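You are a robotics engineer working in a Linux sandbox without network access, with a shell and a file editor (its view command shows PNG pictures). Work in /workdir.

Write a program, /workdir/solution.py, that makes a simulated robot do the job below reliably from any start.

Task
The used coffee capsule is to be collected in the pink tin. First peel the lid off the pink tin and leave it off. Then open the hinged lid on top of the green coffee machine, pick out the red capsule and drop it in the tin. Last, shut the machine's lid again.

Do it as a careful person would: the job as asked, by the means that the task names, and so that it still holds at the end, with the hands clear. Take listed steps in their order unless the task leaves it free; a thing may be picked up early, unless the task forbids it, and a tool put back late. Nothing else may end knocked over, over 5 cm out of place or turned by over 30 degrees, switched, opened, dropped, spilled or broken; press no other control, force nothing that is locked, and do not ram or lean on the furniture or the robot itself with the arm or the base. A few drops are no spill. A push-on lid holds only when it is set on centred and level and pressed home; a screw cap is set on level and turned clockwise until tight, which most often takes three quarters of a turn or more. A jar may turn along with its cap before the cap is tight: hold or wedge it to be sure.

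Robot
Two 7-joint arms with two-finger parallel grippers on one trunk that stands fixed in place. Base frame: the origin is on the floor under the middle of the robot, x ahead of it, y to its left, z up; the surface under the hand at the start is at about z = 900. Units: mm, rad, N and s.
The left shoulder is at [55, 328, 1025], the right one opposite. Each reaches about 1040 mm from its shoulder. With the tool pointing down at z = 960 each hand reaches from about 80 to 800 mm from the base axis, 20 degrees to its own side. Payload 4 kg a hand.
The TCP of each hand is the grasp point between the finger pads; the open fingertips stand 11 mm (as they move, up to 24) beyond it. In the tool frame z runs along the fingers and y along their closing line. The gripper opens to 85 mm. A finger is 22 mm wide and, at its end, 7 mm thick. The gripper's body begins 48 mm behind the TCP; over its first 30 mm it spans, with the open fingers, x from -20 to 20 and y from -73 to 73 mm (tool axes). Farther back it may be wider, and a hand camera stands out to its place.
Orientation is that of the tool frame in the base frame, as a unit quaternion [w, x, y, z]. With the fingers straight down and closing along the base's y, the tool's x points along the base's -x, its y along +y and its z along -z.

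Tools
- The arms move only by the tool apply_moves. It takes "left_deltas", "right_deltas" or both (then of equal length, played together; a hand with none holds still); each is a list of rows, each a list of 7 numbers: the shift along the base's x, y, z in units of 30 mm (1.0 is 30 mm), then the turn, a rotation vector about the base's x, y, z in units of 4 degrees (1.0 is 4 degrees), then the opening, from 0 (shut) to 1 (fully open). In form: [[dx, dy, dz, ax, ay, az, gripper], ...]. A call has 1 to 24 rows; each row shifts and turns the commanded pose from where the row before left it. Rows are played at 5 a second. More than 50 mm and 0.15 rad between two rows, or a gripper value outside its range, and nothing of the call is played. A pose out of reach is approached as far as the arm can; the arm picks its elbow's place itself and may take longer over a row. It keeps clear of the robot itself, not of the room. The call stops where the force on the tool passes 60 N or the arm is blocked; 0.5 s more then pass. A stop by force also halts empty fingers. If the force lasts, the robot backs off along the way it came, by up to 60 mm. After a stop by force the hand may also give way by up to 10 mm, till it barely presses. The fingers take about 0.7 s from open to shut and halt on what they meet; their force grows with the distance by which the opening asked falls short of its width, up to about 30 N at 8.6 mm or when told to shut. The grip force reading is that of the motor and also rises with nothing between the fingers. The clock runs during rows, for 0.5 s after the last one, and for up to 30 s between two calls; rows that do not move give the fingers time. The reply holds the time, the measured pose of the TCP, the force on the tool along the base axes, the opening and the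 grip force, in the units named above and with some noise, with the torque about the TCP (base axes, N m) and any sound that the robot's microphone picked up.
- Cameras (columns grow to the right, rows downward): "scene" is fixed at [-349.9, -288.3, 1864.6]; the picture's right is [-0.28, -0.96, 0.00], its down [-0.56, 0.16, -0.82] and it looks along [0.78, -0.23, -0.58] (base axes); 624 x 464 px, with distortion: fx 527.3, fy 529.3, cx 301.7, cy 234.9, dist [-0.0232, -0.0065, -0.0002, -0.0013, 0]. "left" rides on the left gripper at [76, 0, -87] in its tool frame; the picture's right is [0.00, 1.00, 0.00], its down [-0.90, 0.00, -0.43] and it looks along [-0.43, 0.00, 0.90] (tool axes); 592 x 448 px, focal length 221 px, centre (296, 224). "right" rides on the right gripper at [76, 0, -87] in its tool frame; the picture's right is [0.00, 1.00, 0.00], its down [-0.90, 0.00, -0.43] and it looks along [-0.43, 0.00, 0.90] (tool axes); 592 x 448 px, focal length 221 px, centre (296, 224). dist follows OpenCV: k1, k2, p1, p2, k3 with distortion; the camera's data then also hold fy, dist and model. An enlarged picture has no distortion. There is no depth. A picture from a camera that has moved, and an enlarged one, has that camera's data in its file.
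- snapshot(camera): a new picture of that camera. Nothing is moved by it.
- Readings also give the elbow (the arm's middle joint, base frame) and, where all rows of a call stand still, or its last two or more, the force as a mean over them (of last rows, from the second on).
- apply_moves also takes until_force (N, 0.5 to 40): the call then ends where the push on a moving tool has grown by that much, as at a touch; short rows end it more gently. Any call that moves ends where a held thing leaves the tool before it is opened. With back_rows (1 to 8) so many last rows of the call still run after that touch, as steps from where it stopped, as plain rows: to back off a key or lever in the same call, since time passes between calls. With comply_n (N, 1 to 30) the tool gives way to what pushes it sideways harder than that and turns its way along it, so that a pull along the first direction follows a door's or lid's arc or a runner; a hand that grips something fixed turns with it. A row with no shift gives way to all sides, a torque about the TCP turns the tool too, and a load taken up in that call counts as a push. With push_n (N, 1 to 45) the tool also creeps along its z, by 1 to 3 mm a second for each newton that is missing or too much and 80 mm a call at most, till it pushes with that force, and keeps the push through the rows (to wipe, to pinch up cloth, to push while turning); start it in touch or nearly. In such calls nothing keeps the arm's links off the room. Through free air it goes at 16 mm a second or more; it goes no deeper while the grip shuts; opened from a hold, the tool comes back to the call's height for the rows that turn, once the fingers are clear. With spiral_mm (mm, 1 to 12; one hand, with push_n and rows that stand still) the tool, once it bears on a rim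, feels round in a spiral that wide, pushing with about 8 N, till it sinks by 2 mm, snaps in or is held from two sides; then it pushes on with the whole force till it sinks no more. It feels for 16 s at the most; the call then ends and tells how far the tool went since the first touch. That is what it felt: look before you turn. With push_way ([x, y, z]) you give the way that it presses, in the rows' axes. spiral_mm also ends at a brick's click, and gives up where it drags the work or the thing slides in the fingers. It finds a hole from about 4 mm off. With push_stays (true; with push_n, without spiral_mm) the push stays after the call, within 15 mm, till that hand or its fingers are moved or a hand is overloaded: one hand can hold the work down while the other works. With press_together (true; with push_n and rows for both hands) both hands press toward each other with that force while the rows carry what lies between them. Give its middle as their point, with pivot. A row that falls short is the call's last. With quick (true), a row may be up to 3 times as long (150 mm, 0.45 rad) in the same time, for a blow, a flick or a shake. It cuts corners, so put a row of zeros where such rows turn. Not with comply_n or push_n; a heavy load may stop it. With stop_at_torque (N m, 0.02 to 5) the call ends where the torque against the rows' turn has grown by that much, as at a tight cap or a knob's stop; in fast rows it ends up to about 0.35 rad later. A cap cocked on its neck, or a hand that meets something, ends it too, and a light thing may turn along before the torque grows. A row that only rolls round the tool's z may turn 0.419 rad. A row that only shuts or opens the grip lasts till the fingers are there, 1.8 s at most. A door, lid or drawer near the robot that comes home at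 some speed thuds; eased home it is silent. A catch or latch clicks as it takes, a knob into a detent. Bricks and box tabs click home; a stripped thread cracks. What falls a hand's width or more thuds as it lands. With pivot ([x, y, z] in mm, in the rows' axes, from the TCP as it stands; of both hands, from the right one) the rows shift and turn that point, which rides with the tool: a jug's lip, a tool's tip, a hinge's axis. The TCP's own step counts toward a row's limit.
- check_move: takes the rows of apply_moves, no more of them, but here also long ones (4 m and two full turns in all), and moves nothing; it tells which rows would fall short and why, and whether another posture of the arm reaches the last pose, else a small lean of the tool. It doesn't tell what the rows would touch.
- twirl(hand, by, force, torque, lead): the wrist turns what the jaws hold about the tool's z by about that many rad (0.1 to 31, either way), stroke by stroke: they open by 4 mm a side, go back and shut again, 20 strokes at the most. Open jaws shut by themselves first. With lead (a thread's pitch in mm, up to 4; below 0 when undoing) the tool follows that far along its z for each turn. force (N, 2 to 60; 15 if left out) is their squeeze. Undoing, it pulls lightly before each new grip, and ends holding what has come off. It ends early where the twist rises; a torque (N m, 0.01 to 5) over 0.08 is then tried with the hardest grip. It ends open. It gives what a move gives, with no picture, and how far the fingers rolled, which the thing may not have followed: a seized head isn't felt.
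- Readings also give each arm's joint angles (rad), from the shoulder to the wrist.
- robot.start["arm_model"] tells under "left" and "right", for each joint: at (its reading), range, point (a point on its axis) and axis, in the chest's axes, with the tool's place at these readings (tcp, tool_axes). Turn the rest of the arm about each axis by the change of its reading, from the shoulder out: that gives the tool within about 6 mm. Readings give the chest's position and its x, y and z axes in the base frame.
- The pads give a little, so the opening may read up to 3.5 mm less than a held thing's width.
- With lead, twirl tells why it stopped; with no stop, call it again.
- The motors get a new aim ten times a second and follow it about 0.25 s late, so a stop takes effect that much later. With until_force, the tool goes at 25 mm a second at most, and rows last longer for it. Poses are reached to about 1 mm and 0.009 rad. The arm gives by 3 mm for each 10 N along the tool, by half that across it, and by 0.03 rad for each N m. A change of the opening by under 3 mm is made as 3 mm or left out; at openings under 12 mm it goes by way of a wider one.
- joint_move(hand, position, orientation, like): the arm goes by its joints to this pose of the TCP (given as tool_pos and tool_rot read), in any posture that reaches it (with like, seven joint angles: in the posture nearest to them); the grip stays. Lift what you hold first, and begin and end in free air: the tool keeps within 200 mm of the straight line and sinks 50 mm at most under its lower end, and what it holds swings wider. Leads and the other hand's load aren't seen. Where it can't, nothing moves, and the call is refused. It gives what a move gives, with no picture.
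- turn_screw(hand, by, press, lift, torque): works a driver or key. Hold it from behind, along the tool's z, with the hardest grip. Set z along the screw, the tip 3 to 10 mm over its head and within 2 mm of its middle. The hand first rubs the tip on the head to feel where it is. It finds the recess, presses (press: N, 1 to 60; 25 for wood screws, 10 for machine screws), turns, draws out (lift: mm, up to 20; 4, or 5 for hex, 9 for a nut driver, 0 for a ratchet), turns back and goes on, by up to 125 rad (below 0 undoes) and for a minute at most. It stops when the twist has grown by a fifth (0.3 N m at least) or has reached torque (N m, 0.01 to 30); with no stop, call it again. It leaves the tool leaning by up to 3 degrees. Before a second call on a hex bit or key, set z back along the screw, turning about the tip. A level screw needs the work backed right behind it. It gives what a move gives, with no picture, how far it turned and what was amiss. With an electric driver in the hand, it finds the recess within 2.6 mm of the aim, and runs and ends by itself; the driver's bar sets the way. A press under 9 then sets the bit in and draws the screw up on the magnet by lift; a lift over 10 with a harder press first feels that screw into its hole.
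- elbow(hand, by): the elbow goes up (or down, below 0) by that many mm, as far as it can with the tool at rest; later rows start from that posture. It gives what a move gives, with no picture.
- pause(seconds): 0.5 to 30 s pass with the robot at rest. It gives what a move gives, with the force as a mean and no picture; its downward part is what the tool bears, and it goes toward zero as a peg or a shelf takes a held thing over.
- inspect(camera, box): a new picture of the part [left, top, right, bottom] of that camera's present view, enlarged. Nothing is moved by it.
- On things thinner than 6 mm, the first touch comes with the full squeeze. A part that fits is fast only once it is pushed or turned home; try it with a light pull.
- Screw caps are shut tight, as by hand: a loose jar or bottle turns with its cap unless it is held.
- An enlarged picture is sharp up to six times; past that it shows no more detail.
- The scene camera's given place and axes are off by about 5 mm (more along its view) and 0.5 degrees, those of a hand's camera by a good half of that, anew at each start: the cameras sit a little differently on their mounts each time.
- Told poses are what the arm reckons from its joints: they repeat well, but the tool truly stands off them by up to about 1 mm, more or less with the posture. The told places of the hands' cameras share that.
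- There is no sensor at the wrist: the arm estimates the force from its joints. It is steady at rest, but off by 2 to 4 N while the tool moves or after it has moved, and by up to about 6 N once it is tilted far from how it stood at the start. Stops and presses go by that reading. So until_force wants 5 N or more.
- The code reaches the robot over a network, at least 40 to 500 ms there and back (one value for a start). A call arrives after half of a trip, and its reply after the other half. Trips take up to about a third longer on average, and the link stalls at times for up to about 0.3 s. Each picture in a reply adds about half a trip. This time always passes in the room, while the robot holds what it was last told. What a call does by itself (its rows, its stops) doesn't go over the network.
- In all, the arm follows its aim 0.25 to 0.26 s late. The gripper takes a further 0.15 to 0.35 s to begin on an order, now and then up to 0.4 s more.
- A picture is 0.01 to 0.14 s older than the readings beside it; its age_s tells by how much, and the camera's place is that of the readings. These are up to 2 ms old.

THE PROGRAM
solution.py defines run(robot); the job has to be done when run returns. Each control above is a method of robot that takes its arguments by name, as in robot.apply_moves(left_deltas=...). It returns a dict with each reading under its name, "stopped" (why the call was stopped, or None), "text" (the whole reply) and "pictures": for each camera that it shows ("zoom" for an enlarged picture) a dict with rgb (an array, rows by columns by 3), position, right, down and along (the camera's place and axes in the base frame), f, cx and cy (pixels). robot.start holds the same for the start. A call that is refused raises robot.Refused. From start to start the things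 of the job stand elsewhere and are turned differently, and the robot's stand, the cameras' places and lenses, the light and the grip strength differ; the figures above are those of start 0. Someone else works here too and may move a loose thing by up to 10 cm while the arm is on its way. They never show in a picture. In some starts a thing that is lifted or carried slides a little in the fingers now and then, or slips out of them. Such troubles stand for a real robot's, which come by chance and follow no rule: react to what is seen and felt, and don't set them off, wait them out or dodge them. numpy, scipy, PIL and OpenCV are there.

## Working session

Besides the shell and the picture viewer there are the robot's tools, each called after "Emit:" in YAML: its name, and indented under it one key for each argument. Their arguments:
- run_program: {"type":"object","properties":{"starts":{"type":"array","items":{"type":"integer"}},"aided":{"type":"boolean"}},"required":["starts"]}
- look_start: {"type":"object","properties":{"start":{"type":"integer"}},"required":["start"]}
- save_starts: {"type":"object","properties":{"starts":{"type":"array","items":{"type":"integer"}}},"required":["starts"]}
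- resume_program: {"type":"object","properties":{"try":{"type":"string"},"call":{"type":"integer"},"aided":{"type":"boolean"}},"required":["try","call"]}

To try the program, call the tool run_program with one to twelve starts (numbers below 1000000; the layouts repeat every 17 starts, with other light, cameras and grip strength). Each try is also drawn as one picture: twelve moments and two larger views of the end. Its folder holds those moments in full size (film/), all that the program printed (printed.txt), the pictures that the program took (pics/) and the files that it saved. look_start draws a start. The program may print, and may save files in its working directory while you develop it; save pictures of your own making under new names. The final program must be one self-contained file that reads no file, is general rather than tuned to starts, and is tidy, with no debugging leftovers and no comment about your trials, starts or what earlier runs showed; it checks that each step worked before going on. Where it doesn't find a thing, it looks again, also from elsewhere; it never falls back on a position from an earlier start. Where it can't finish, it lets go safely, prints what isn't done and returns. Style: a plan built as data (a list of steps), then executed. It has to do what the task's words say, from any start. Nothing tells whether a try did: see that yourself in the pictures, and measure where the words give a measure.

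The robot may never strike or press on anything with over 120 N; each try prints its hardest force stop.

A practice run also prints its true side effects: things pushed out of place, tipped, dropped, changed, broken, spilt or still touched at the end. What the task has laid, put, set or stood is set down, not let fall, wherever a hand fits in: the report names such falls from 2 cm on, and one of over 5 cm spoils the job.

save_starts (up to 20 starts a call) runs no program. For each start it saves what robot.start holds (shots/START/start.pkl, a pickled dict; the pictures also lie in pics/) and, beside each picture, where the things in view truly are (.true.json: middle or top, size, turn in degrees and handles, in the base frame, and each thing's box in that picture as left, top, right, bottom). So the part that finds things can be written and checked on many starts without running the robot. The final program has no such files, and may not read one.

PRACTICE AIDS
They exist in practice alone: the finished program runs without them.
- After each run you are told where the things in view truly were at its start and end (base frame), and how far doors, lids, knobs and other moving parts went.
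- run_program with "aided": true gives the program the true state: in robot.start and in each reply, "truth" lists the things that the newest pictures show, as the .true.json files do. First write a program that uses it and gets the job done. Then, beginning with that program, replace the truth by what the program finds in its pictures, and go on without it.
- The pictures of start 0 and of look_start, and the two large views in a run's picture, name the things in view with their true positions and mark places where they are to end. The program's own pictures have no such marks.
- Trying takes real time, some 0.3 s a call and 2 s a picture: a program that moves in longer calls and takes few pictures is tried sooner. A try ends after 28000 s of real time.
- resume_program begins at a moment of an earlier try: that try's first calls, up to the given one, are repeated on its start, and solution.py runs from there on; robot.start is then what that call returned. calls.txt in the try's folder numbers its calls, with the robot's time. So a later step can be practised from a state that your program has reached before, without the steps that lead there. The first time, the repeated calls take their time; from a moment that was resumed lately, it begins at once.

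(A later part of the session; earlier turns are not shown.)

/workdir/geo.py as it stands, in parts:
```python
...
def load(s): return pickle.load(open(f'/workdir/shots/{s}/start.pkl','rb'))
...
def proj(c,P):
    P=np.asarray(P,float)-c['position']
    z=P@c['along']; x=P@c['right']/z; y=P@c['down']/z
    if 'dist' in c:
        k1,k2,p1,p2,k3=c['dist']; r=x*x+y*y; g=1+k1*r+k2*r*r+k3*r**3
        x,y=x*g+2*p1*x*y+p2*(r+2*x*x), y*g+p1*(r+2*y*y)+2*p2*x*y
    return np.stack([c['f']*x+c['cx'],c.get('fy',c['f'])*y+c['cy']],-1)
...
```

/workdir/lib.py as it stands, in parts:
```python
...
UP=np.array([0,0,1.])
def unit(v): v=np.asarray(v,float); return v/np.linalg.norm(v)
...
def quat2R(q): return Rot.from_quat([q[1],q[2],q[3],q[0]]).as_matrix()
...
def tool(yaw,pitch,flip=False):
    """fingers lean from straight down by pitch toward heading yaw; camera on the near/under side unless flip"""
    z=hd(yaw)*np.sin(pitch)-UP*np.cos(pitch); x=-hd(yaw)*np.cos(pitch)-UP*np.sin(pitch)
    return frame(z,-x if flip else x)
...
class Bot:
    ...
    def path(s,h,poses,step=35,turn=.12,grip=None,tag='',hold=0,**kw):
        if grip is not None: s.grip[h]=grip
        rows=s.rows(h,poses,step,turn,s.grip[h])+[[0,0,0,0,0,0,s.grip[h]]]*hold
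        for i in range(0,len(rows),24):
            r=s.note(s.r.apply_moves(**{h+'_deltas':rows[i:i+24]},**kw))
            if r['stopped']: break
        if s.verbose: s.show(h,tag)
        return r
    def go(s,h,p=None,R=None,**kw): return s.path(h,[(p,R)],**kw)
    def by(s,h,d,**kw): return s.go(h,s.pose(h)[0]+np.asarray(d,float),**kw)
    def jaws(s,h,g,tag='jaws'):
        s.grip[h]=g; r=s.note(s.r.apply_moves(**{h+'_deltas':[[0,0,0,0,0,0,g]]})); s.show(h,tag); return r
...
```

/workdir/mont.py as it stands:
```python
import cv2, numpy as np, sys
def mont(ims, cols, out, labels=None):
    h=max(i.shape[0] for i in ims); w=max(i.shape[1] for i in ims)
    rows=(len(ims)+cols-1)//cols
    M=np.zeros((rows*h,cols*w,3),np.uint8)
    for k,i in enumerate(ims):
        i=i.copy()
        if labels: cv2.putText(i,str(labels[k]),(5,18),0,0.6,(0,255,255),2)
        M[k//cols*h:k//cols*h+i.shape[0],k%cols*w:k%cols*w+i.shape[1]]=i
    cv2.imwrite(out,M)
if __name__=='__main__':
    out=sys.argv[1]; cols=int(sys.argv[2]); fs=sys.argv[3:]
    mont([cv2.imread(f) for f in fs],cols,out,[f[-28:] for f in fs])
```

Emit:
resume_program:
  try: "005_start16"
  call: 30
  aided: true

```text
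start 16: the program ran to its end; ended at 97 s after 23 calls; force stops 0; side effects: capsule shelf red is still touched; picture: runs/011_start16/film.png
truly, at the start (base frame, mm): tea tin middle [350.0, -464.0, 956.0], turned 118.0 degrees; capsule lid middle [777.0, -532.0, 1113.0], turned to -0.0 degrees (shut 0.0, open 95.0); lid middle [350.0, -464.0, 1007.0], turned 118.0 degrees; waste knob middle [518.0, 229.0, 908.0], turned to -0.0 degrees (shut 0.0, open 70.0)
truly, at the end (base frame, mm): tea tin middle [349.0, -463.0, 956.0], turned 118.0 degrees; capsule lid middle [811.0, -569.0, 1193.0], turned to 92.0 degrees (shut 0.0, open 95.0);  coffee capsule middle [719.0, -469.0, 1102.0], turned -90.0 degrees; cup stand middle [739.0, -492.0, 920.0], turned -137.0 degrees; coffee machine middle [835.0, -595.0, 1014.0], turned -137.0 degrees; kitchen roll middle [917.0, -437.0, 1040.0], turned -90.0 degrees; large cup button middle [854.0, -633.0, 1130.0], slid to -0.0 (shut 0.0, open 2.0); charger cord middle [964.0, -504.0, 1079.0]; waste knob middle [518.0, 229.0, 908.0], turned to -0.0 degrees (shut 0.0, open 70.0); kitchen roll holder middle [917.0, -437.0, 1064.0], turned -104.0 degrees; frother button middle [716.0, -725.0, 954.0], slid to -0.0 (shut 0.0, open 2.0); frother lid middle [739.0, -770.0, 1080.0], turned -152.0 degrees; slatted wooden block middle [953.0, -283.0, 1031.0], turned -91.0 degrees; water tank middle [912.0, -677.0, 1005.0], turned -137.0 degrees; small white pot middle [761.0, -562.0, 1445.0], turned -90.0 degrees; milk frother middle [720.0, -780.0, 992.0], turned -152.0 degrees
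truly, parts that move: capsule lid turns from 0 (shut) to 95 (open) degrees: -0 at the start, -0 to 92 on the way, 92 at the end; waste knob turns from 0 (shut) to 70 (open) degrees: -0 at the start, -0 to -0 on the way, -0 at the end; large cup button slides from 0 (shut) to 2 (open) mm: -0 at the start, -0 to -0 on the way, -0 at the end; frother button slides from 0 (shut) to 2 (open) mm: -0 at the start, -0 to -0 on the way, -0 at the end; small cup button slides from 0 (shut) to 2 (open) mm: -0 at the start, -0 to -0 on the way, -0 at the end
 right t 65.6 p [620.7, -365.4, 1173.0] F [4.5, 2.0, 0.7] T [-0.01, 0.16, -0.65] w 51.5 gf 0.0 q [0.119, 0.421, -0.503, 1.855, 1.702, 1.459, 0.93] el [229.1, -316.0, 1409.9] 
joint right t 76.5 p [654.9, -401.7, 1133.0] F [3.4, 3.6, 0.9] T [-0.11, 0.35, -0.93] w 51.5 gf 0.1 q [0.164, 0.459, -0.276, 1.843, 1.717, 1.255, -2.253] el [243.0, -305.0, 1402.8] 
 right t 79.0 p [739.1, -491.9, 1099.6] F [0.6, 1.9, 1.2] T [0.0, 0.24, -0.25] w 51.5 gf 0.0 q [0.003, 0.621, -0.187, 1.676, 1.887, 1.063, -2.272] el [303.9, -335.0, 1368.0] 
 right t 83.1 p [780.2, -536.0, 1106.6] F [2.3, 2.0, 0.4] T [-0.16, 0.29, -0.43] w 51.5 gf 0.1 q [-0.07, 0.677, -0.162, 1.531, 1.904, 0.955, -2.199] el [322.0, -354.0, 1353.0] 
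 right t 86.1 p [780.1, -536.4, 1099.9] F [1.8, 2.5, 2.2] T [0.01, 0.34, -0.45] w 51.5 gf 0.0 q [-0.068, 0.688, -0.159, 1.539, 1.922, 0.96, -2.225] el [325.0, -354.0, 1351.0] STOP stopped in row 6 (right hand): the force on the tool changed by as much as was asked; the commanded pose now lies on the row's line, as far along as the tool got
 right t 87.8 p [780.6, -536.1, 1100.7] F [0.8, 1.6, 0.8] T [-0.07, 0.12, -0.27] w 51.5 gf 0.2 q [-0.07, 0.684, -0.162, 1.532, 1.906, 0.951, -2.211] el [323.8, -353.9, 1351.9] 
jaws right t 89.4 p [780.8, -535.5, 1101.9] F [1.6, 2.1, 4.8] T [0.01, 0.3, -0.44] w 25.2 gf 35.8 q [-0.07, 0.684, -0.162, 1.531, 1.906, 0.953, -2.21] el [323.8, -353.9, 1351.9] 
 right t 93.0 p [780.5, -535.8, 1119.4] F [1.7, 2.5, 0.8] T [-0.05, 0.24, -0.48] w 25.2 gf 35.8 q [-0.072, 0.658, -0.166, 1.513, 1.873, 0.941, -2.159] el [316.0, -353.9, 1357.8] 
{'name': ' coffee capsule', 'centre': [787.0, -542.0, 1103.0], 'size': [34.0, 34.0, 26.0], 'yaw': -90.0, 'tilt': 0, 'foot_top_z': [1089.0, 1116.0]}
 right t 95.2 p [712.0, -463.1, 1119.4] F [3.1, 3.1, 1.0] T [-0.07, 0.28, -0.54] w 25.2 gf 35.6 q [0.056, 0.548, -0.204, 1.731, 1.824, 1.108, -2.253] el [277.9, -323.9, 1385.0] 
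{'name': ' coffee capsule', 'centre': [718.0, -469.0, 1103.0], 'size': [34.0, 34.0, 26.0], 'yaw': -90.0, 'tilt': 0, 'foot_top_z': [1089.0, 1116.0]}
```

```bash
cd /workdir; python3 mont.py v/a.png 3 $(ls runs/011_start16/pics/*zoom.png | tail -7 | sed -n '1,2p;4,7p')
```

```text
(no output)
```

View /workdir/v/a.png

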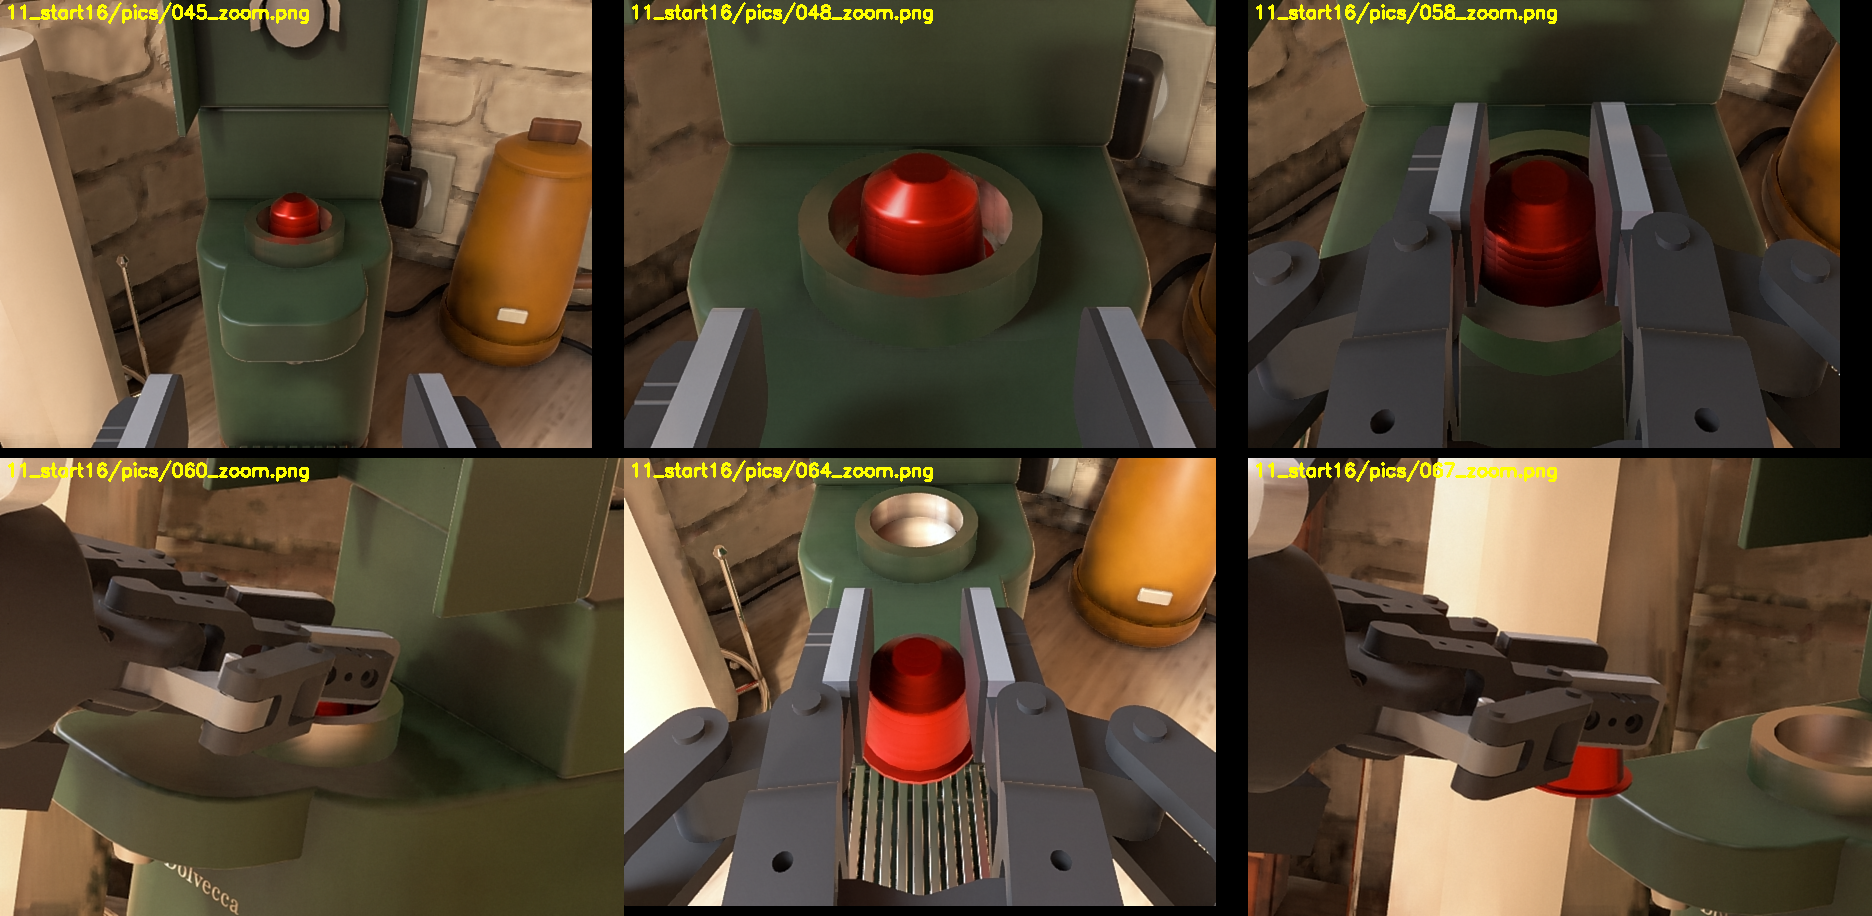

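```bash
cd /workdir; cat > solution.py <<'E'
import sys; sys.path.insert(0,'/workdir')
from lib import *
def run(robot):
    b=Bot(robot); b.verbose=False
    def sh(tag):
        l=b.last
        print(tag,l['right_tool_pos'],l['right_wrist_force'],l['right_ft_torque'],l['right_gripper_width'],(l['stopped'] or '')[:30],l.get('heard'),[(b.truth[k]['centre'],b.truth[k]['tilt'],b.truth[k]['yaw']) for k in('lid',)])
    R=tool(np.radians(-62),0,True)
    b.go('right',R=tool(np.radians(-150),0)); b.go('right',R=R)
    for off in (1.5,2.5,-2.5,3.5,-3.5,5,-5):
        c=np.array(b.truth['lid']['centre'])*[1,1,0]+R[:,1]*off
        b.go('right',c+UP*1040,R); b.go('right',c+UP*1033,R,step=3,hold=2); sh('above')
        b.go('right',c+UP*1013,R,step=3,until_force=6); sh(off)
        b.go('right',c+UP*1040,R,step=6)
    c=np.array(b.truth['lid']['centre'])*[1,1,0]
    b.go('right',c+UP*1033,R,hold=2); b.go('right',c+UP*1013,R,step=3,until_force=6); b.jaws('right',0)
    b.by('right',[0,0,10],step=3); sh('up')
    b.go('right',[540,-400,1023],tool(np.radians(-10),0,True),step=15,turn=.06); sh('moved')
    b.by('right',[0,0,-14],step=3,until_force=6); sh('down')
    b.jaws('right',1); b.by('right',[0,0,60],step=8); sh('end')
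E
```

```text
(no output)
```

Emit:
resume_program:
  try: "005_start16"
  call: 1
  aided: true

```text
start 16: the program ran to its end; ended at 84 s after 38 calls; force stops 0; side effects: tea tin was pushed out of place; picture: runs/012_start16/film.png
truly, at the start (base frame, mm): tea tin middle [350.0, -464.0, 956.0], turned 118.0 degrees; capsule lid middle [777.0, -532.0, 1113.0], turned to -0.0 degrees (shut 0.0, open 95.0); lid middle [350.0, -464.0, 1007.0], turned 118.0 degrees; waste knob middle [518.0, 229.0, 908.0], turned to -0.0 degrees (shut 0.0, open 70.0)
truly, at the end (base frame, mm): tea tin middle [541.0, -400.0, 956.0], turned 170.0 degrees; capsule lid middle [777.0, -532.0, 1113.0], turned to -0.0 degrees (shut 0.0, open 95.0); lid middle [541.0, -400.0, 1007.0], turned 170.0 degrees; cup stand middle [739.0, -492.0, 920.0], turned -137.0 degrees; waste knob middle [518.0, 229.0, 908.0], turned to -0.0 degrees (shut 0.0, open 70.0); coffee machine middle [835.0, -595.0, 1014.0], turned -137.0 degrees; kitchen roll middle [917.0, -437.0, 1040.0], turned -90.0 degrees; frother button middle [716.0, -725.0, 954.0], slid to -0.0 (shut 0.0, open 2.0); large cup button middle [854.0, -633.0, 1130.0], slid to -0.0 (shut 0.0, open 2.0); kitchen roll holder middle [917.0, -437.0, 1064.0], turned -104.0 degrees; frother lid middle [739.0, -770.0, 1080.0], turned -152.0 degrees; slatted wooden block middle [953.0, -283.0, 1031.0], turned -91.0 degrees; milk frother middle [720.0, -780.0, 992.0], turned -152.0 degrees; charger cord middle [964.0, -504.0, 1079.0]; frother cord middle [588.0, -807.0, 909.0]
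truly, parts that move: capsule lid turns from 0 (shut) to 95 (open) degrees: -0 at the start, -0 to -0 on the way, -0 at the end; waste knob turns from 0 (shut) to 70 (open) degrees: -0 at the start, -0 to -0 on the way, -0 at the end; frother button slides from 0 (shut) to 2 (open) mm: -0 at the start, -0 to -0 on the way, -0 at the end; large cup button slides from 0 (shut) to 2 (open) mm: -0 at the start, -0 to -0 on the way, -0 at the end
.0, 1007.0], 0, 118.0)]
1.5 [348.6, -464.4, 1013.2] [0.6, 1.2, 0.5] [-0.09, 0.21, 0.1] 85.3  None [([350.0, -464.0, 1007.0], 0, 118.0)]
above [347.7, -465.1, 1032.9] [1.7, 1.2, -0.1] [-0.15, 0.18, 0.13] 85.3  None [([350.0, -464.0, 1007.0], 0, 118.0)]
2.5 [347.7, -464.5, 1013.4] [1.5, 1.4, 0.9] [-0.3, 0.19, 0.1] 85.3  None [([350.0, -464.0, 1007.0], 0, 118.0)]
above [352.4, -462.6, 1033.2] [0.7, 1.3, -0.6] [-0.22, 0.16, 0.06] 85.3  None [([350.0, -464.0, 1007.0], 0, 118.0)]
-2.5 [352.3, -462.9, 1023.2] [1.5, 1.5, 1.2] [-0.15, 0.42, 0.05] 85.3 stopped in row 6 (right hand): None [([350.0, -464.0, 1007.0], 0, 118.0)]
above [346.6, -464.9, 1032.1] [2.5, 1.8, 0.6] [-0.18, 0.36, -0.05] 85.3  None [([350.0, -464.0, 1007.0], 0, 118.0)]
3.5 [347.0, -465.2, 1023.6] [0.8, 2.9, -0.9] [-0.37, 0.09, 0.18] 85.3 stopped in row 6 (right hand): None [([350.0, -464.0, 1007.0], 0, 118.0)]
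above [352.6, -462.8, 1033.4] [1.4, 0.8, 1.4] [-0.07, 0.29, 0.07] 85.3  None [([350.0, -464.0, 1007.0], 0, 118.0)]
-3.5 [353.0, -462.6, 1024.0] [0.9, 0.2, -0.5] [0.03, 0.3, 0.19] 85.3 stopped in row 5 (right hand): None [([350.0, -464.0, 1007.0], 0, 118.0)]
above [345.2, -466.3, 1033.3] [1.7, 0.6, 1.4] [0.04, 0.32, 0.06] 85.3  None [([350.0, -464.0, 1007.0], 0, 118.0)]
5 [346.4, -466.3, 1023.7] [2.0, 1.9, 0.4] [-0.28, 0.17, 0.02] 85.3 stopped in row 6 (right hand): None [([350.0, -464.0, 1007.0], 0, 118.0)]
above [353.0, -461.7, 1032.4] [1.5, 1.5, -0.3] [-0.28, 0.22, 0.06] 85.3  None [([349.0, -464.0, 1007.0], 0, 118.0)]
-5 [352.9, -462.2, 1023.9] [1.3, 0.2, 0.8] [-0.03, 0.1, 0.06] 85.3 stopped in row 5 (right hand): None [([350.0, -464.0, 1007.0], 0, 118.0)]
jaws right t 72.6 p [350.3, -464.2, 1013.7] F [-1.0, 1.9, 2.9] T [-0.23, -0.03, 0.05] w 81.7 gf 35.4 q [-0.958, 0.101, -0.567, 1.88, 0.058, 1.178, -0.714] el [77.0, -365.9, 1443.9] 
up [350.0, -464.1, 1022.9] [1.9, -0.8, -0.9] [0.08, 0.24, 0.02] 81.7  None [([350.0, -464.0, 1016.0], 0, 118.0)]
moved [540.5, -400.5, 1022.8] [0.0, 0.5, -2.2] [0.0, 0.0, 0.18] 81.7  None [([540.0, -400.0, 1016.0], 0, 170.0)]
down [540.9, -400.2, 1014.1] [1.0, 1.0, -2.8] [-0.05, 0.19, 0.12] 81.7 stopped in row 5 (right hand): None [([541.0, -400.0, 1007.0], 0, 170.0)]
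jaws right t 81.6 p [541.0, -400.3, 1014.2] F [1.1, 0.9, -0.7] T [-0.07, 0.18, 0.13] w 85.3 gf 0.1 q [-0.576, 0.548, -0.728, 1.365, 0.361, 1.361, -0.326] el [236.9, -453.0, 1386.1] 
end [540.7, -399.9, 1074.3] [0.7, 1.2, 1.3] [-0.2, 0.04, 0.03] 85.3  None [([541.0, -400.0, 1007.0], 0, 170.0)]
```

Emit:
save_starts:
  starts: [17,18,19,20,21,22,23,24,25,26,27,28,29,30,31,32,33,34,38,55]

```text
shots/17: start.pkl, pics/000_scene.true.json, pics/000_right.true.json, pics/000_left.true.json
shots/18: start.pkl, pics/000_scene.true.json, pics/000_right.true.json, pics/000_left.true.json
shots/19: start.pkl, pics/000_scene.true.json, pics/000_right.true.json, pics/000_left.true.json
shots/20: start.pkl, pics/000_scene.true.json, pics/000_right.true.json, pics/000_left.true.json
shots/21: start.pkl, pics/000_scene.true.json, pics/000_right.true.json, pics/000_left.true.json
shots/22: start.pkl, pics/000_scene.true.json, pics/000_right.true.json, pics/000_left.true.json
shots/23: start.pkl, pics/000_scene.true.json, pics/000_right.true.json, pics/000_left.true.json
shots/24: start.pkl, pics/000_scene.true.json, pics/000_right.true.json, pics/000_left.true.json
shots/25: start.pkl, pics/000_scene.true.json, pics/000_right.true.json, pics/000_left.true.json
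shots/26: start.pkl, pics/000_scene.true.json, pics/000_right.true.json, pics/000_left.true.json
shots/27: start.pkl, pics/000_scene.true.json, pics/000_right.true.json, pics/000_left.true.json
shots/28: start.pkl, pics/000_scene.true.json, pics/000_right.true.json, pics/000_left.true.json
shots/29: start.pkl, pics/000_scene.true.json, pics/000_right.true.json, pics/000_left.true.json
shots/30: start.pkl, pics/000_scene.true.json, pics/000_right.true.json, pics/000_left.true.json
shots/31: start.pkl, pics/000_scene.true.json, pics/000_right.true.json, pics/000_left.true.json
shots/32: start.pkl, pics/000_scene.true.json, pics/000_right.true.json, pics/000_left.true.json
shots/33: start.pkl, pics/000_scene.true.json, pics/000_right.true.json, pics/000_left.true.json
shots/34: start.pkl, pics/000_scene.true.json, pics/000_right.true.json, pics/000_left.true.json
shots/38: start.pkl, pics/000_scene.true.json, pics/000_right.true.json, pics/000_left.true.json
shots/55: start.pkl, pics/000_scene.true.json, pics/000_right.true.json, pics/000_left.true.json
```

```bash
cd /workdir; python3 -c "
from geo import *
from mont import mont
S=list(range(17,35))+[38,55]
for s in S:
    d=load(s); T={t['name']:t for c in ['scene','right','left'] for t in json.load(open(f'shots/{s}/pics/000_{c}.true.json'))['things']}
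    print(s,s%17,d['pictures']['scene']['position'],d['pictures']['scene']['f'],d['pictures']['scene']['rgb'].shape,d['pictures']['right']['f'],T.get('tea tin',{}).get('centre'),T.get('tea tin',{}).get('yaw'),T.get('capsule lid',{}).get('handles'),d['right_tool_pos'])
mont([cv2.resize(load(s)['pictures']['scene']['rgb'][:,:,::-1],(390,290),interpolation=cv2.INTER_AREA) for s in S],5,'v/a.png',S)
"
```

```text
17 0 [-296.4 -781.4 1543.9] 460.3 (464, 624, 3) 220.7 [313.0, -572.0, 956.0] -69.0 [[723.0, -475.0, 1103.0]] [373.7, -335.3, 1129.0]
18 1 [-1070.8  -893.2  1922.8] 613.9 (464, 624, 3) 220.7 [273.0, -632.0, 956.0] 92.0 [[673.0, -525.0, 1103.0]] [373.6, -335.3, 1129.2]
19 2 [   4.   -62.6 1511.6] 299.9 (464, 624, 3) 220.7 [254.0, -440.0, 956.0] -97.0 [[723.0, -475.0, 1103.0]] [373.8, -335.5, 1129.4]
20 3 [ 639.8 -268.5 2272.2] 613.9 (464, 624, 3) 220.7 [184.0, -525.0, 956.0] 121.0 [[723.0, -475.0, 1103.0]] [173.8, -655.8, 1129.1]
21 4 [-703.    77.1 1680.9] 613.9 (464, 624, 3) 220.7 [-11.0, -721.0, 956.0] 9.0 [[211.0, -882.0, 1103.0]] [498.9, -335.1, 1129.6]
22 5 [-338.9 -538.1 1589.5] 506.2 (464, 624, 3) 220.7 [438.0, -554.0, 956.0] 44.0 [[723.0, -475.0, 1103.0]] [373.7, -335.4, 1129.3]
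23 6 [-304.4 -624.3 1745.5] 520.2 (464, 624, 3) 220.7 [406.0, -542.0, 956.0] -124.0 [[723.0, -475.0, 1103.0]] [163.8, -655.9, 1129.3]
24 7 [ 798.1  155.9 2201.4] 613.9 (464, 624, 3) 220.7 [409.0, -442.0, 956.0] 179.0 [[723.0, -475.0, 1103.0]] [373.5, -335.5, 1129.3]
25 8 [ 747.8  139.6 2214.2] 613.9 (464, 624, 3) 220.7 [451.0, -428.0, 956.0] 168.0 [[723.0, -475.0, 1103.0]] [373.4, -335.8, 1129.3]
26 9 [ 304.5  178.1 2211.4] 613.9 (464, 624, 3) 220.7 [356.0, -520.0, 956.0] -159.0 [[723.0, -475.0, 1103.0]] [163.3, -655.6, 1129.3]
27 10 [-668.6 -657.6 1766.2] 613.9 (464, 624, 3) 220.7 [396.0, -420.0, 956.0] 54.0 [[723.0, -475.0, 1103.0]] [373.8, -335.4, 1129.6]
28 11 [ 558.4  845.9 1652.6] 613.9 (464, 624, 3) 220.7 [388.0, -465.0, 956.0] -173.0 [[723.0, -475.0, 1103.0]] [373.1, -335.7, 1128.9]
29 12 [-258.2 -683.5 1645. ] 518.2 (464, 624, 3) 220.7 [412.0, -462.0, 956.0] -92.0 [[723.0, -475.0, 1103.0]] [373.7, -335.7, 1129.1]
30 13 [-1169.3  -299.2  2216.6] 613.9 (464, 624, 3) 220.7 [123.0, -521.0, 956.0] -104.0 [[723.0, -475.0, 1103.0]] [163.5, -655.6, 1129.3]
31 14 [-263.7 -743.8 1525.5] 510.5 (464, 624, 3) 220.7 [413.0, -470.0, 956.0] 43.0 [[723.0, -475.0, 1103.0]] [373.6, -335.6, 1129.3]
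32 15 [-1096.3  -454.3  1941.4] 613.9 (464, 624, 3) 220.7 [418.0, -453.0, 956.0] -143.0 [[723.0, -475.0, 1103.0]] [373.1, -334.6, 1129.5]
33 16 [ 227.6 -229.6 2255. ] 449.5 (464, 624, 3) 220.7 [350.0, -464.0, 956.0] 118.0 [[723.0, -475.0, 1103.0]] [373.4, -335.6, 1129.4]
34 0 [-404.  -328.6 1775.3] 480.4 (464, 624, 3) 220.7 [313.0, -572.0, 956.0] -69.0 [[723.0, -475.0, 1103.0]] [163.4, -655.7, 1129.6]
38 4 [-120.4 -442.3 2319.2] 369.4 (464, 624, 3) 220.7 [-11.0, -721.0, 956.0] 9.0 [[211.0, -882.0, 1103.0]] [373.8, -335.0, 1129.2]
55 4 [-766.3  -93.2 1660.1] 422.3 (464, 624, 3) 220.7 [-11.0, -721.0, 956.0] 9.0 [[211.0, -882.0, 1103.0]] [62.2, -673.0, 1128.9]
```

View /workdir/v/a.png

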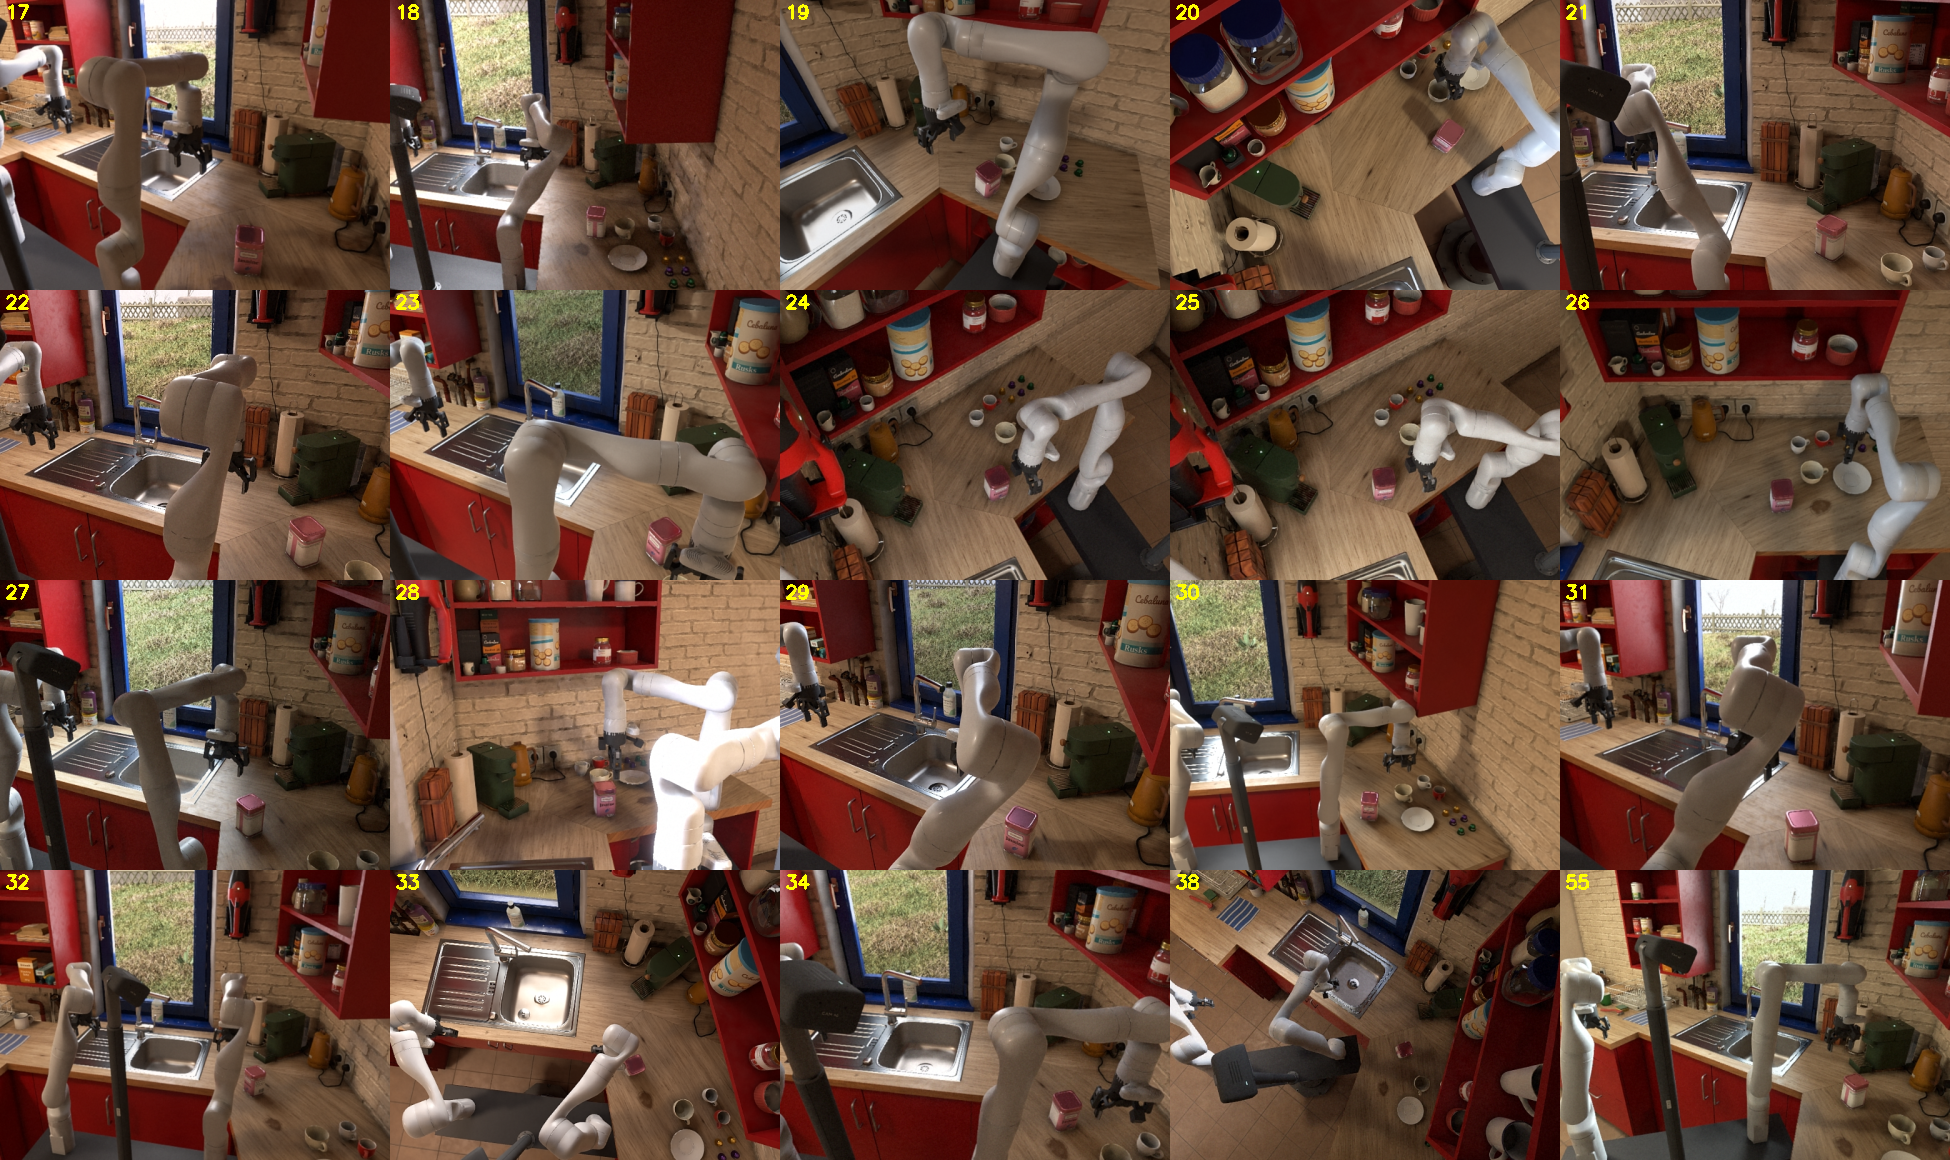

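```bash
cd /workdir; python3 -c "
from geo import *
from mont import mont
from lib import *
S=list(range(0,12))
ims=[]
for s in S:
    d=load(s); c=d['pictures']['right']; p=np.array(d['right_tool_pos']); R=quat2R(d['right_tool_rot'])
    k=3; im=cv2.resize(c['rgb'][235:375,150:445,::-1],None,fx=k,fy=k,interpolation=cv2.INTER_CUBIC)
    for sg in(-1,1):
        P=np.array([[11,42.6*sg,11],[-11,42.6*sg,11],[-11,42.6*sg,-26.5],[11,42.6*sg,-26.5]])@R.T+p
        uv=(proj(c,P)-[150,235]+.5)*k-.5
        cv2.polylines(im,[np.int32(uv*16)],True,(0,255,0),1,cv2.LINE_AA,4)
    ims.append(im)
mont(ims[:8],2,'v/a.png',S)
"
```

```text
(no output)
```

View /workdir/v/a.png

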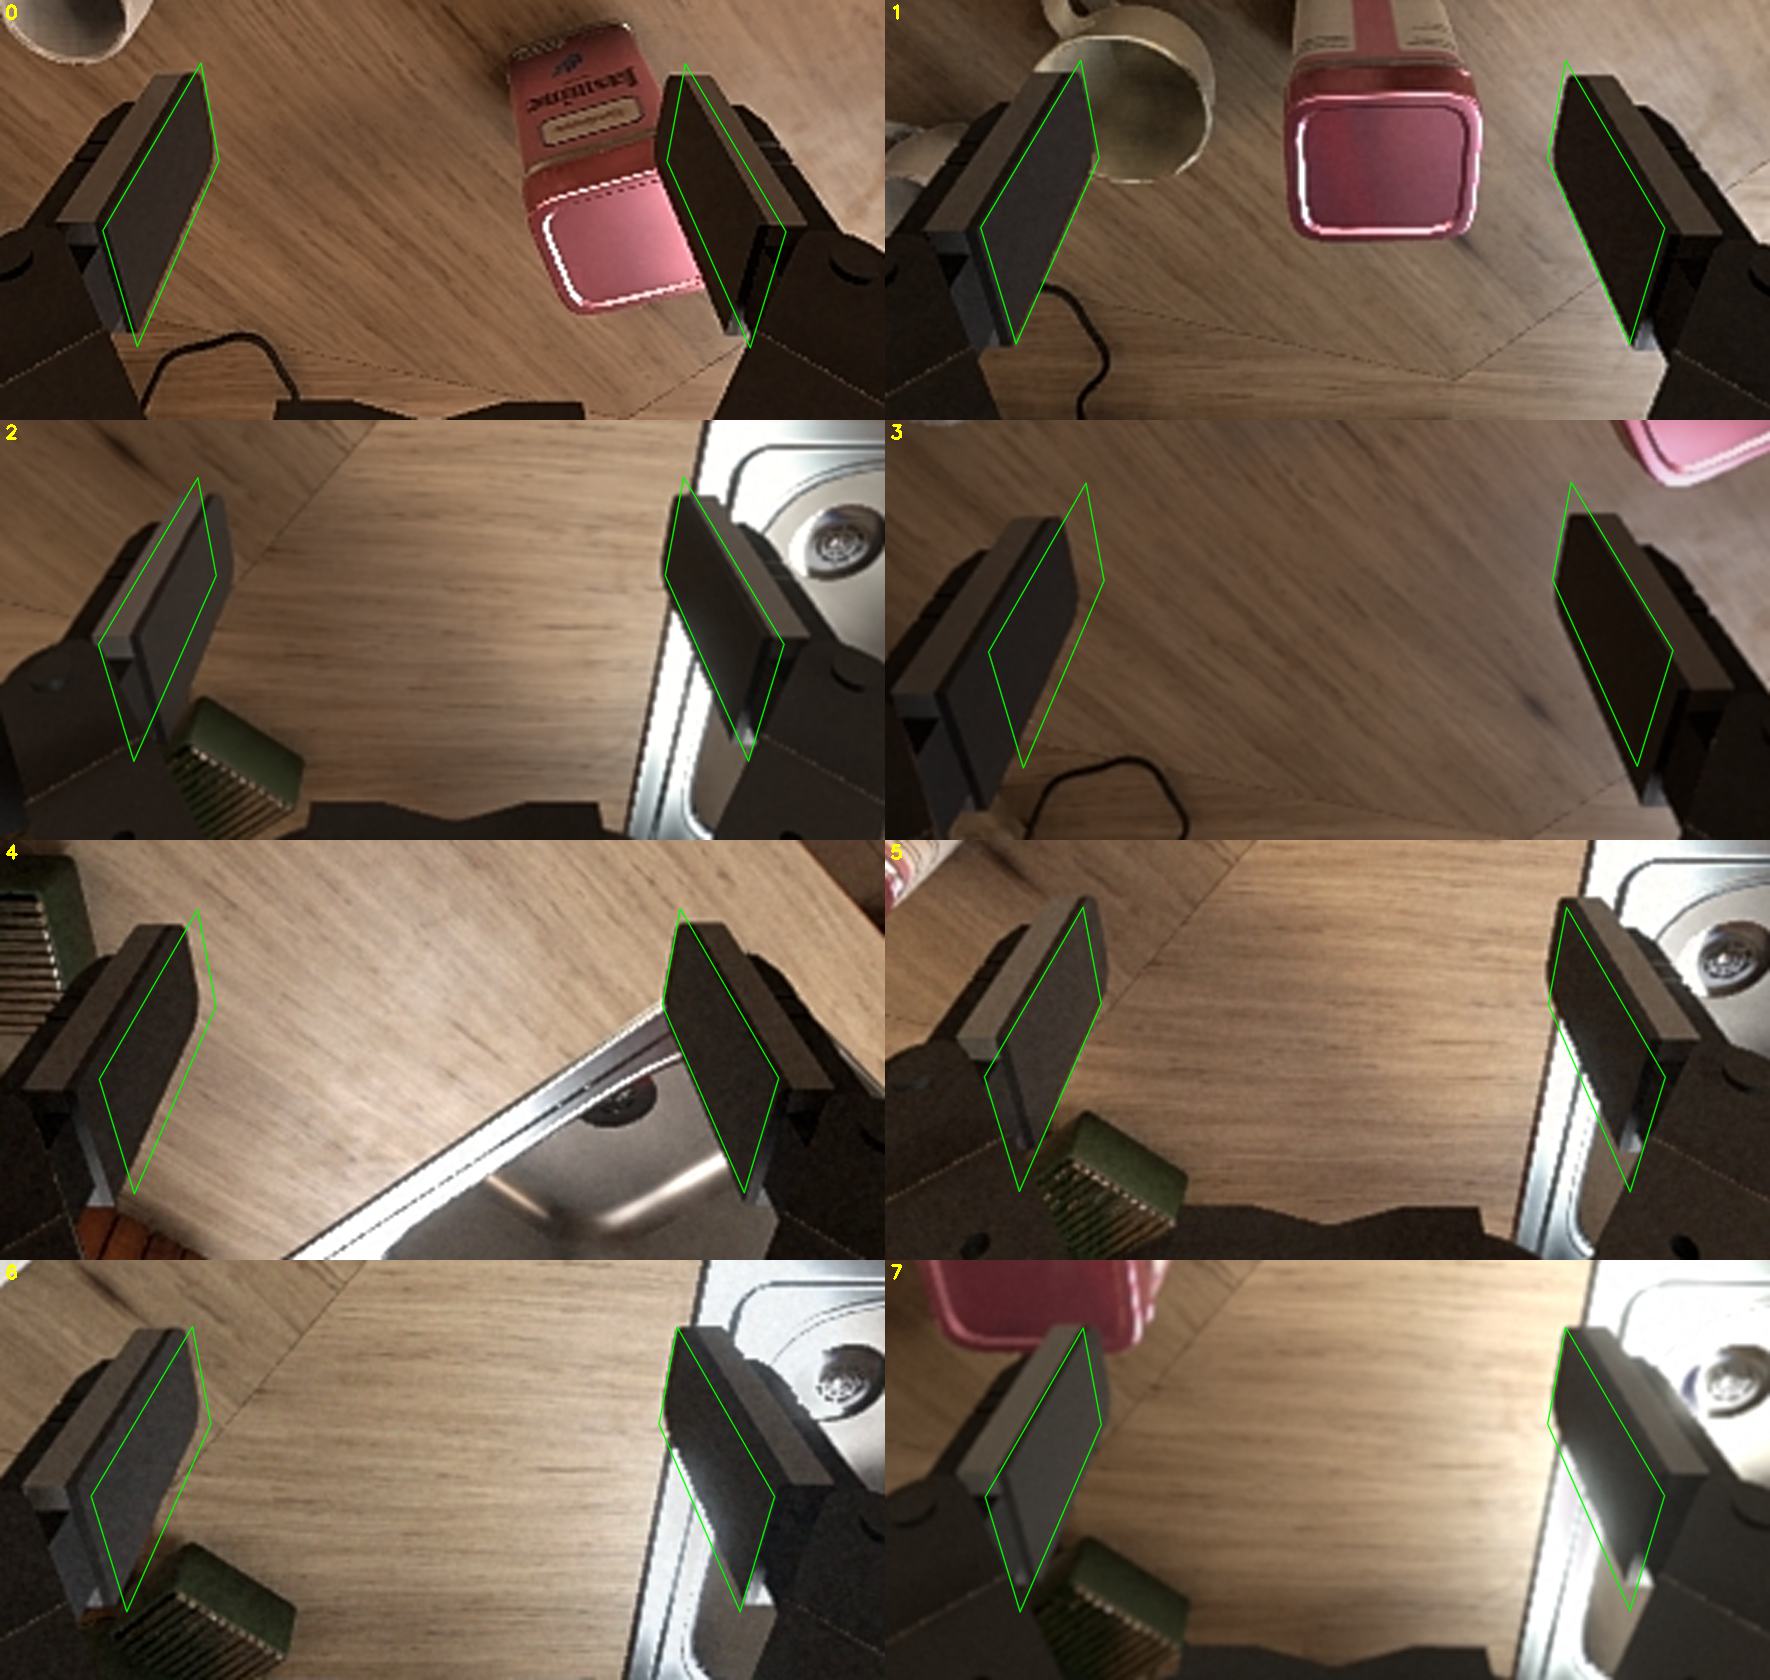

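```bash
cd /workdir; cat > cal.py <<'E'
from geo import *
from lib import *
from mont import mont
import glob,os
from scipy.optimize import minimize
from scipy.ndimage import map_coordinates
np.set_printoptions(precision=2,suppress=True,linewidth=200)
def pad_edges(yi=42.65,yo=49.5,zt=11,ch=1.5,xh=11):
    # segments (a,b) for the +y finger
    return [((xh,yo-.5,zt-ch),(xh,yi+1.,zt-ch),5),((xh-ch-1,yi,zt),(-xh+ch+1,yi,zt),10),((-xh,yi,zt-ch-2),(-xh,yi,-20),14),((xh,yo,zt-ch-1),(xh,yo,0),4)]
def samples(E):
    P=[];D=[]
    for a,b,n in E:
        for sg in(1,-1):
            A=np.array(a)*[1,sg,1];B=np.array(b)*[1,sg,1]
            if sg<0:A,B=B,A
            P+=list(np.linspace(A,B,n));D+=[unit(B-A)]*n
    return np.array(P),np.array(D)
def fit(c,p,R,E):
    P,D=samples(E); P=P@R.T+p; D=D@R.T
    g=np.sqrt(c['rgb'].astype(np.float32).mean(2)+4)
    uv=proj(c,P); t=proj(c,P+D)-uv; n=np.c_[t[:,1],-t[:,0]]/np.linalg.norm(t,axis=1)[:,None]
    def sc(T,w):
        uv=proj(c,P[None]-(T@R.T)[:,None])
        f=lambda q:map_coordinates(g,[q[...,1],q[...,0]],order=1,mode='nearest')
        return np.tanh(np.abs(f(uv+n*w)-f(uv-n*w))/2.5).mean(1)
    best=np.zeros(3)
    for step,k,w in[(1,11,1.8),(.3,4,1.0),(.1,4,.8)]:
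        a=np.arange(-k,k+1)*step; T=best+np.stack(np.meshgrid(a,a,a),-1).reshape(-1,3); s=sc(T,w); best=T[s.argmax()]
    return best,s.max(),proj(c,P-R@best)
if __name__=='__main__':
    out=[];ims=[]
    for s in sorted(map(int,os.listdir('shots'))):
        d=load(s)
        for h in('right','left'):
            c=d['pictures'][h]; p=np.array(d[h+'_tool_pos']); R=quat2R(d[h+'_tool_rot'])
            T,sc,uv=fit(c,p,R,pad_edges()); out.append([*T,sc])
            if h=='right':
                k=3; im=cv2.resize(c['rgb'][235:375,170:422,::-1],None,fx=k,fy=k,interpolation=cv2.INTER_CUBIC)
                for q in (uv-[170,235]+.5)*k-.5: cv2.circle(im,np.int32(q*16),16,(0,255,0),-1,cv2.LINE_AA,4)
                ims.append(im)
    out=np.array(out); print(out[0::2].T);print(out[1::2].T); print(out[0::2].mean(0),out[1::2].mean(0),out.std(0))
    mont(ims[:6],2,'v/a.png')
E
python3 cal.py
```

```text
[[ 2.7  -0.2   6.    0.2  -0.9  -0.4  -2.8   0.1   1.6  -3.6   2.8   3.4  -0.7   5.5  -1.9  -1.9   0.3   0.9  -1.3   1.3   4.2   2.6  -1.   -2.1  -0.2   4.6  -1.7  -2.6  -4.3  -1.3   0.8   0.8
  -0.7  -1.4  -3.3   3.    0.1 ]
 [ 1.8   0.1  -1.4   2.1   1.4  -0.4   0.5  -1.2  -2.5   0.9  -0.2   4.9   1.3  -0.9   2.4  -1.3  -1.4   1.8   0.8  -1.3   3.1   5.6   4.    3.7  -2.6  -3.1  -2.4   0.8  -0.9   0.8  -0.5  -4.4
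   0.4   1.8   1.6  -2.1  -0.7 ]
 [-2.5   2.4  -5.6   7.    3.7  -4.9   2.1  -2.5   3.8   2.3  -0.3  -3.1  -1.   -4.8   4.6   2.3   1.2  -3.2   1.4  -0.5  -2.3  -7.1   4.8   6.4  -0.3  -6.3   3.2   5.6   4.6   1.5  -0.8   4.2
  -1.1   4.1  -0.7   0.9   4.8 ]
 [ 0.77  0.71  0.59  0.68  0.88  0.65  0.73  0.52  0.63  0.77  0.65  0.51  0.77  0.62  0.77  0.71  0.72  0.61  0.57  0.66  0.61  0.45  0.63  0.69  0.65  0.6   0.57  0.61  0.67  0.71  0.74  0.75
   0.6   0.59  0.72  0.43  0.76]]
[[  3.2    3.5   -3.7    1.2   -1.3    0.    -3.5    0.4   -0.9   -1.7    0.4   -0.1   -2.4   -0.5   -9.8    1.5   -0.3    1.2   11.6  -11.1   -9.3    1.8    0.7    1.3   -2.4    1.6   -0.5   -1.8
  -10.2   -3.2  -11.6    1.3    0.8   -4.3   -0.7    0.6    0.5 ]
 [ -0.4   -0.1    1.1    0.5    1.7    0.3   -1.3   -2.     1.8   -1.1   -2.    -2.9   -2.2    0.1   -9.7   -0.3   -1.4   -2.8    7.    -4.4   -8.4    5.1   -3.8   -1.1   -1.1    0.9   -0.9    1.2
    8.3    3.1   -7.8    0.3    3.7    1.5   -1.4   -0.9    2.1 ]
 [ -0.8    0.5    5.2    2.    -3.2    1.7    4.1   -1.5    1.5    5.6    1.     1.2    2.8    3.1  -11.4   -3.2    0.    -3.1  -12.2   -6.5  -12.4    5.2    2.3   -2.3    3.2   -1.9   -1.5    0.7
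   -5.8    4.5  -12.     2.8    4.9    2.2    1.5    2.     4.1 ]
 [  0.61   0.44   0.53   0.58   0.31   0.54   0.53   0.45   0.53   0.46   0.67   0.56   0.4    0.54   0.45   0.61   0.63   0.54   0.46   0.53   0.41   0.35   0.67   0.52   0.49   0.58   0.5    0.66
    0.48   0.46   0.45   0.61   0.63   0.53   0.63   0.43   0.35]]
[0.23 0.34 0.65 0.66] [-1.29 -0.47 -0.42  0.52] [3.69 3.01 4.42 0.12]
```

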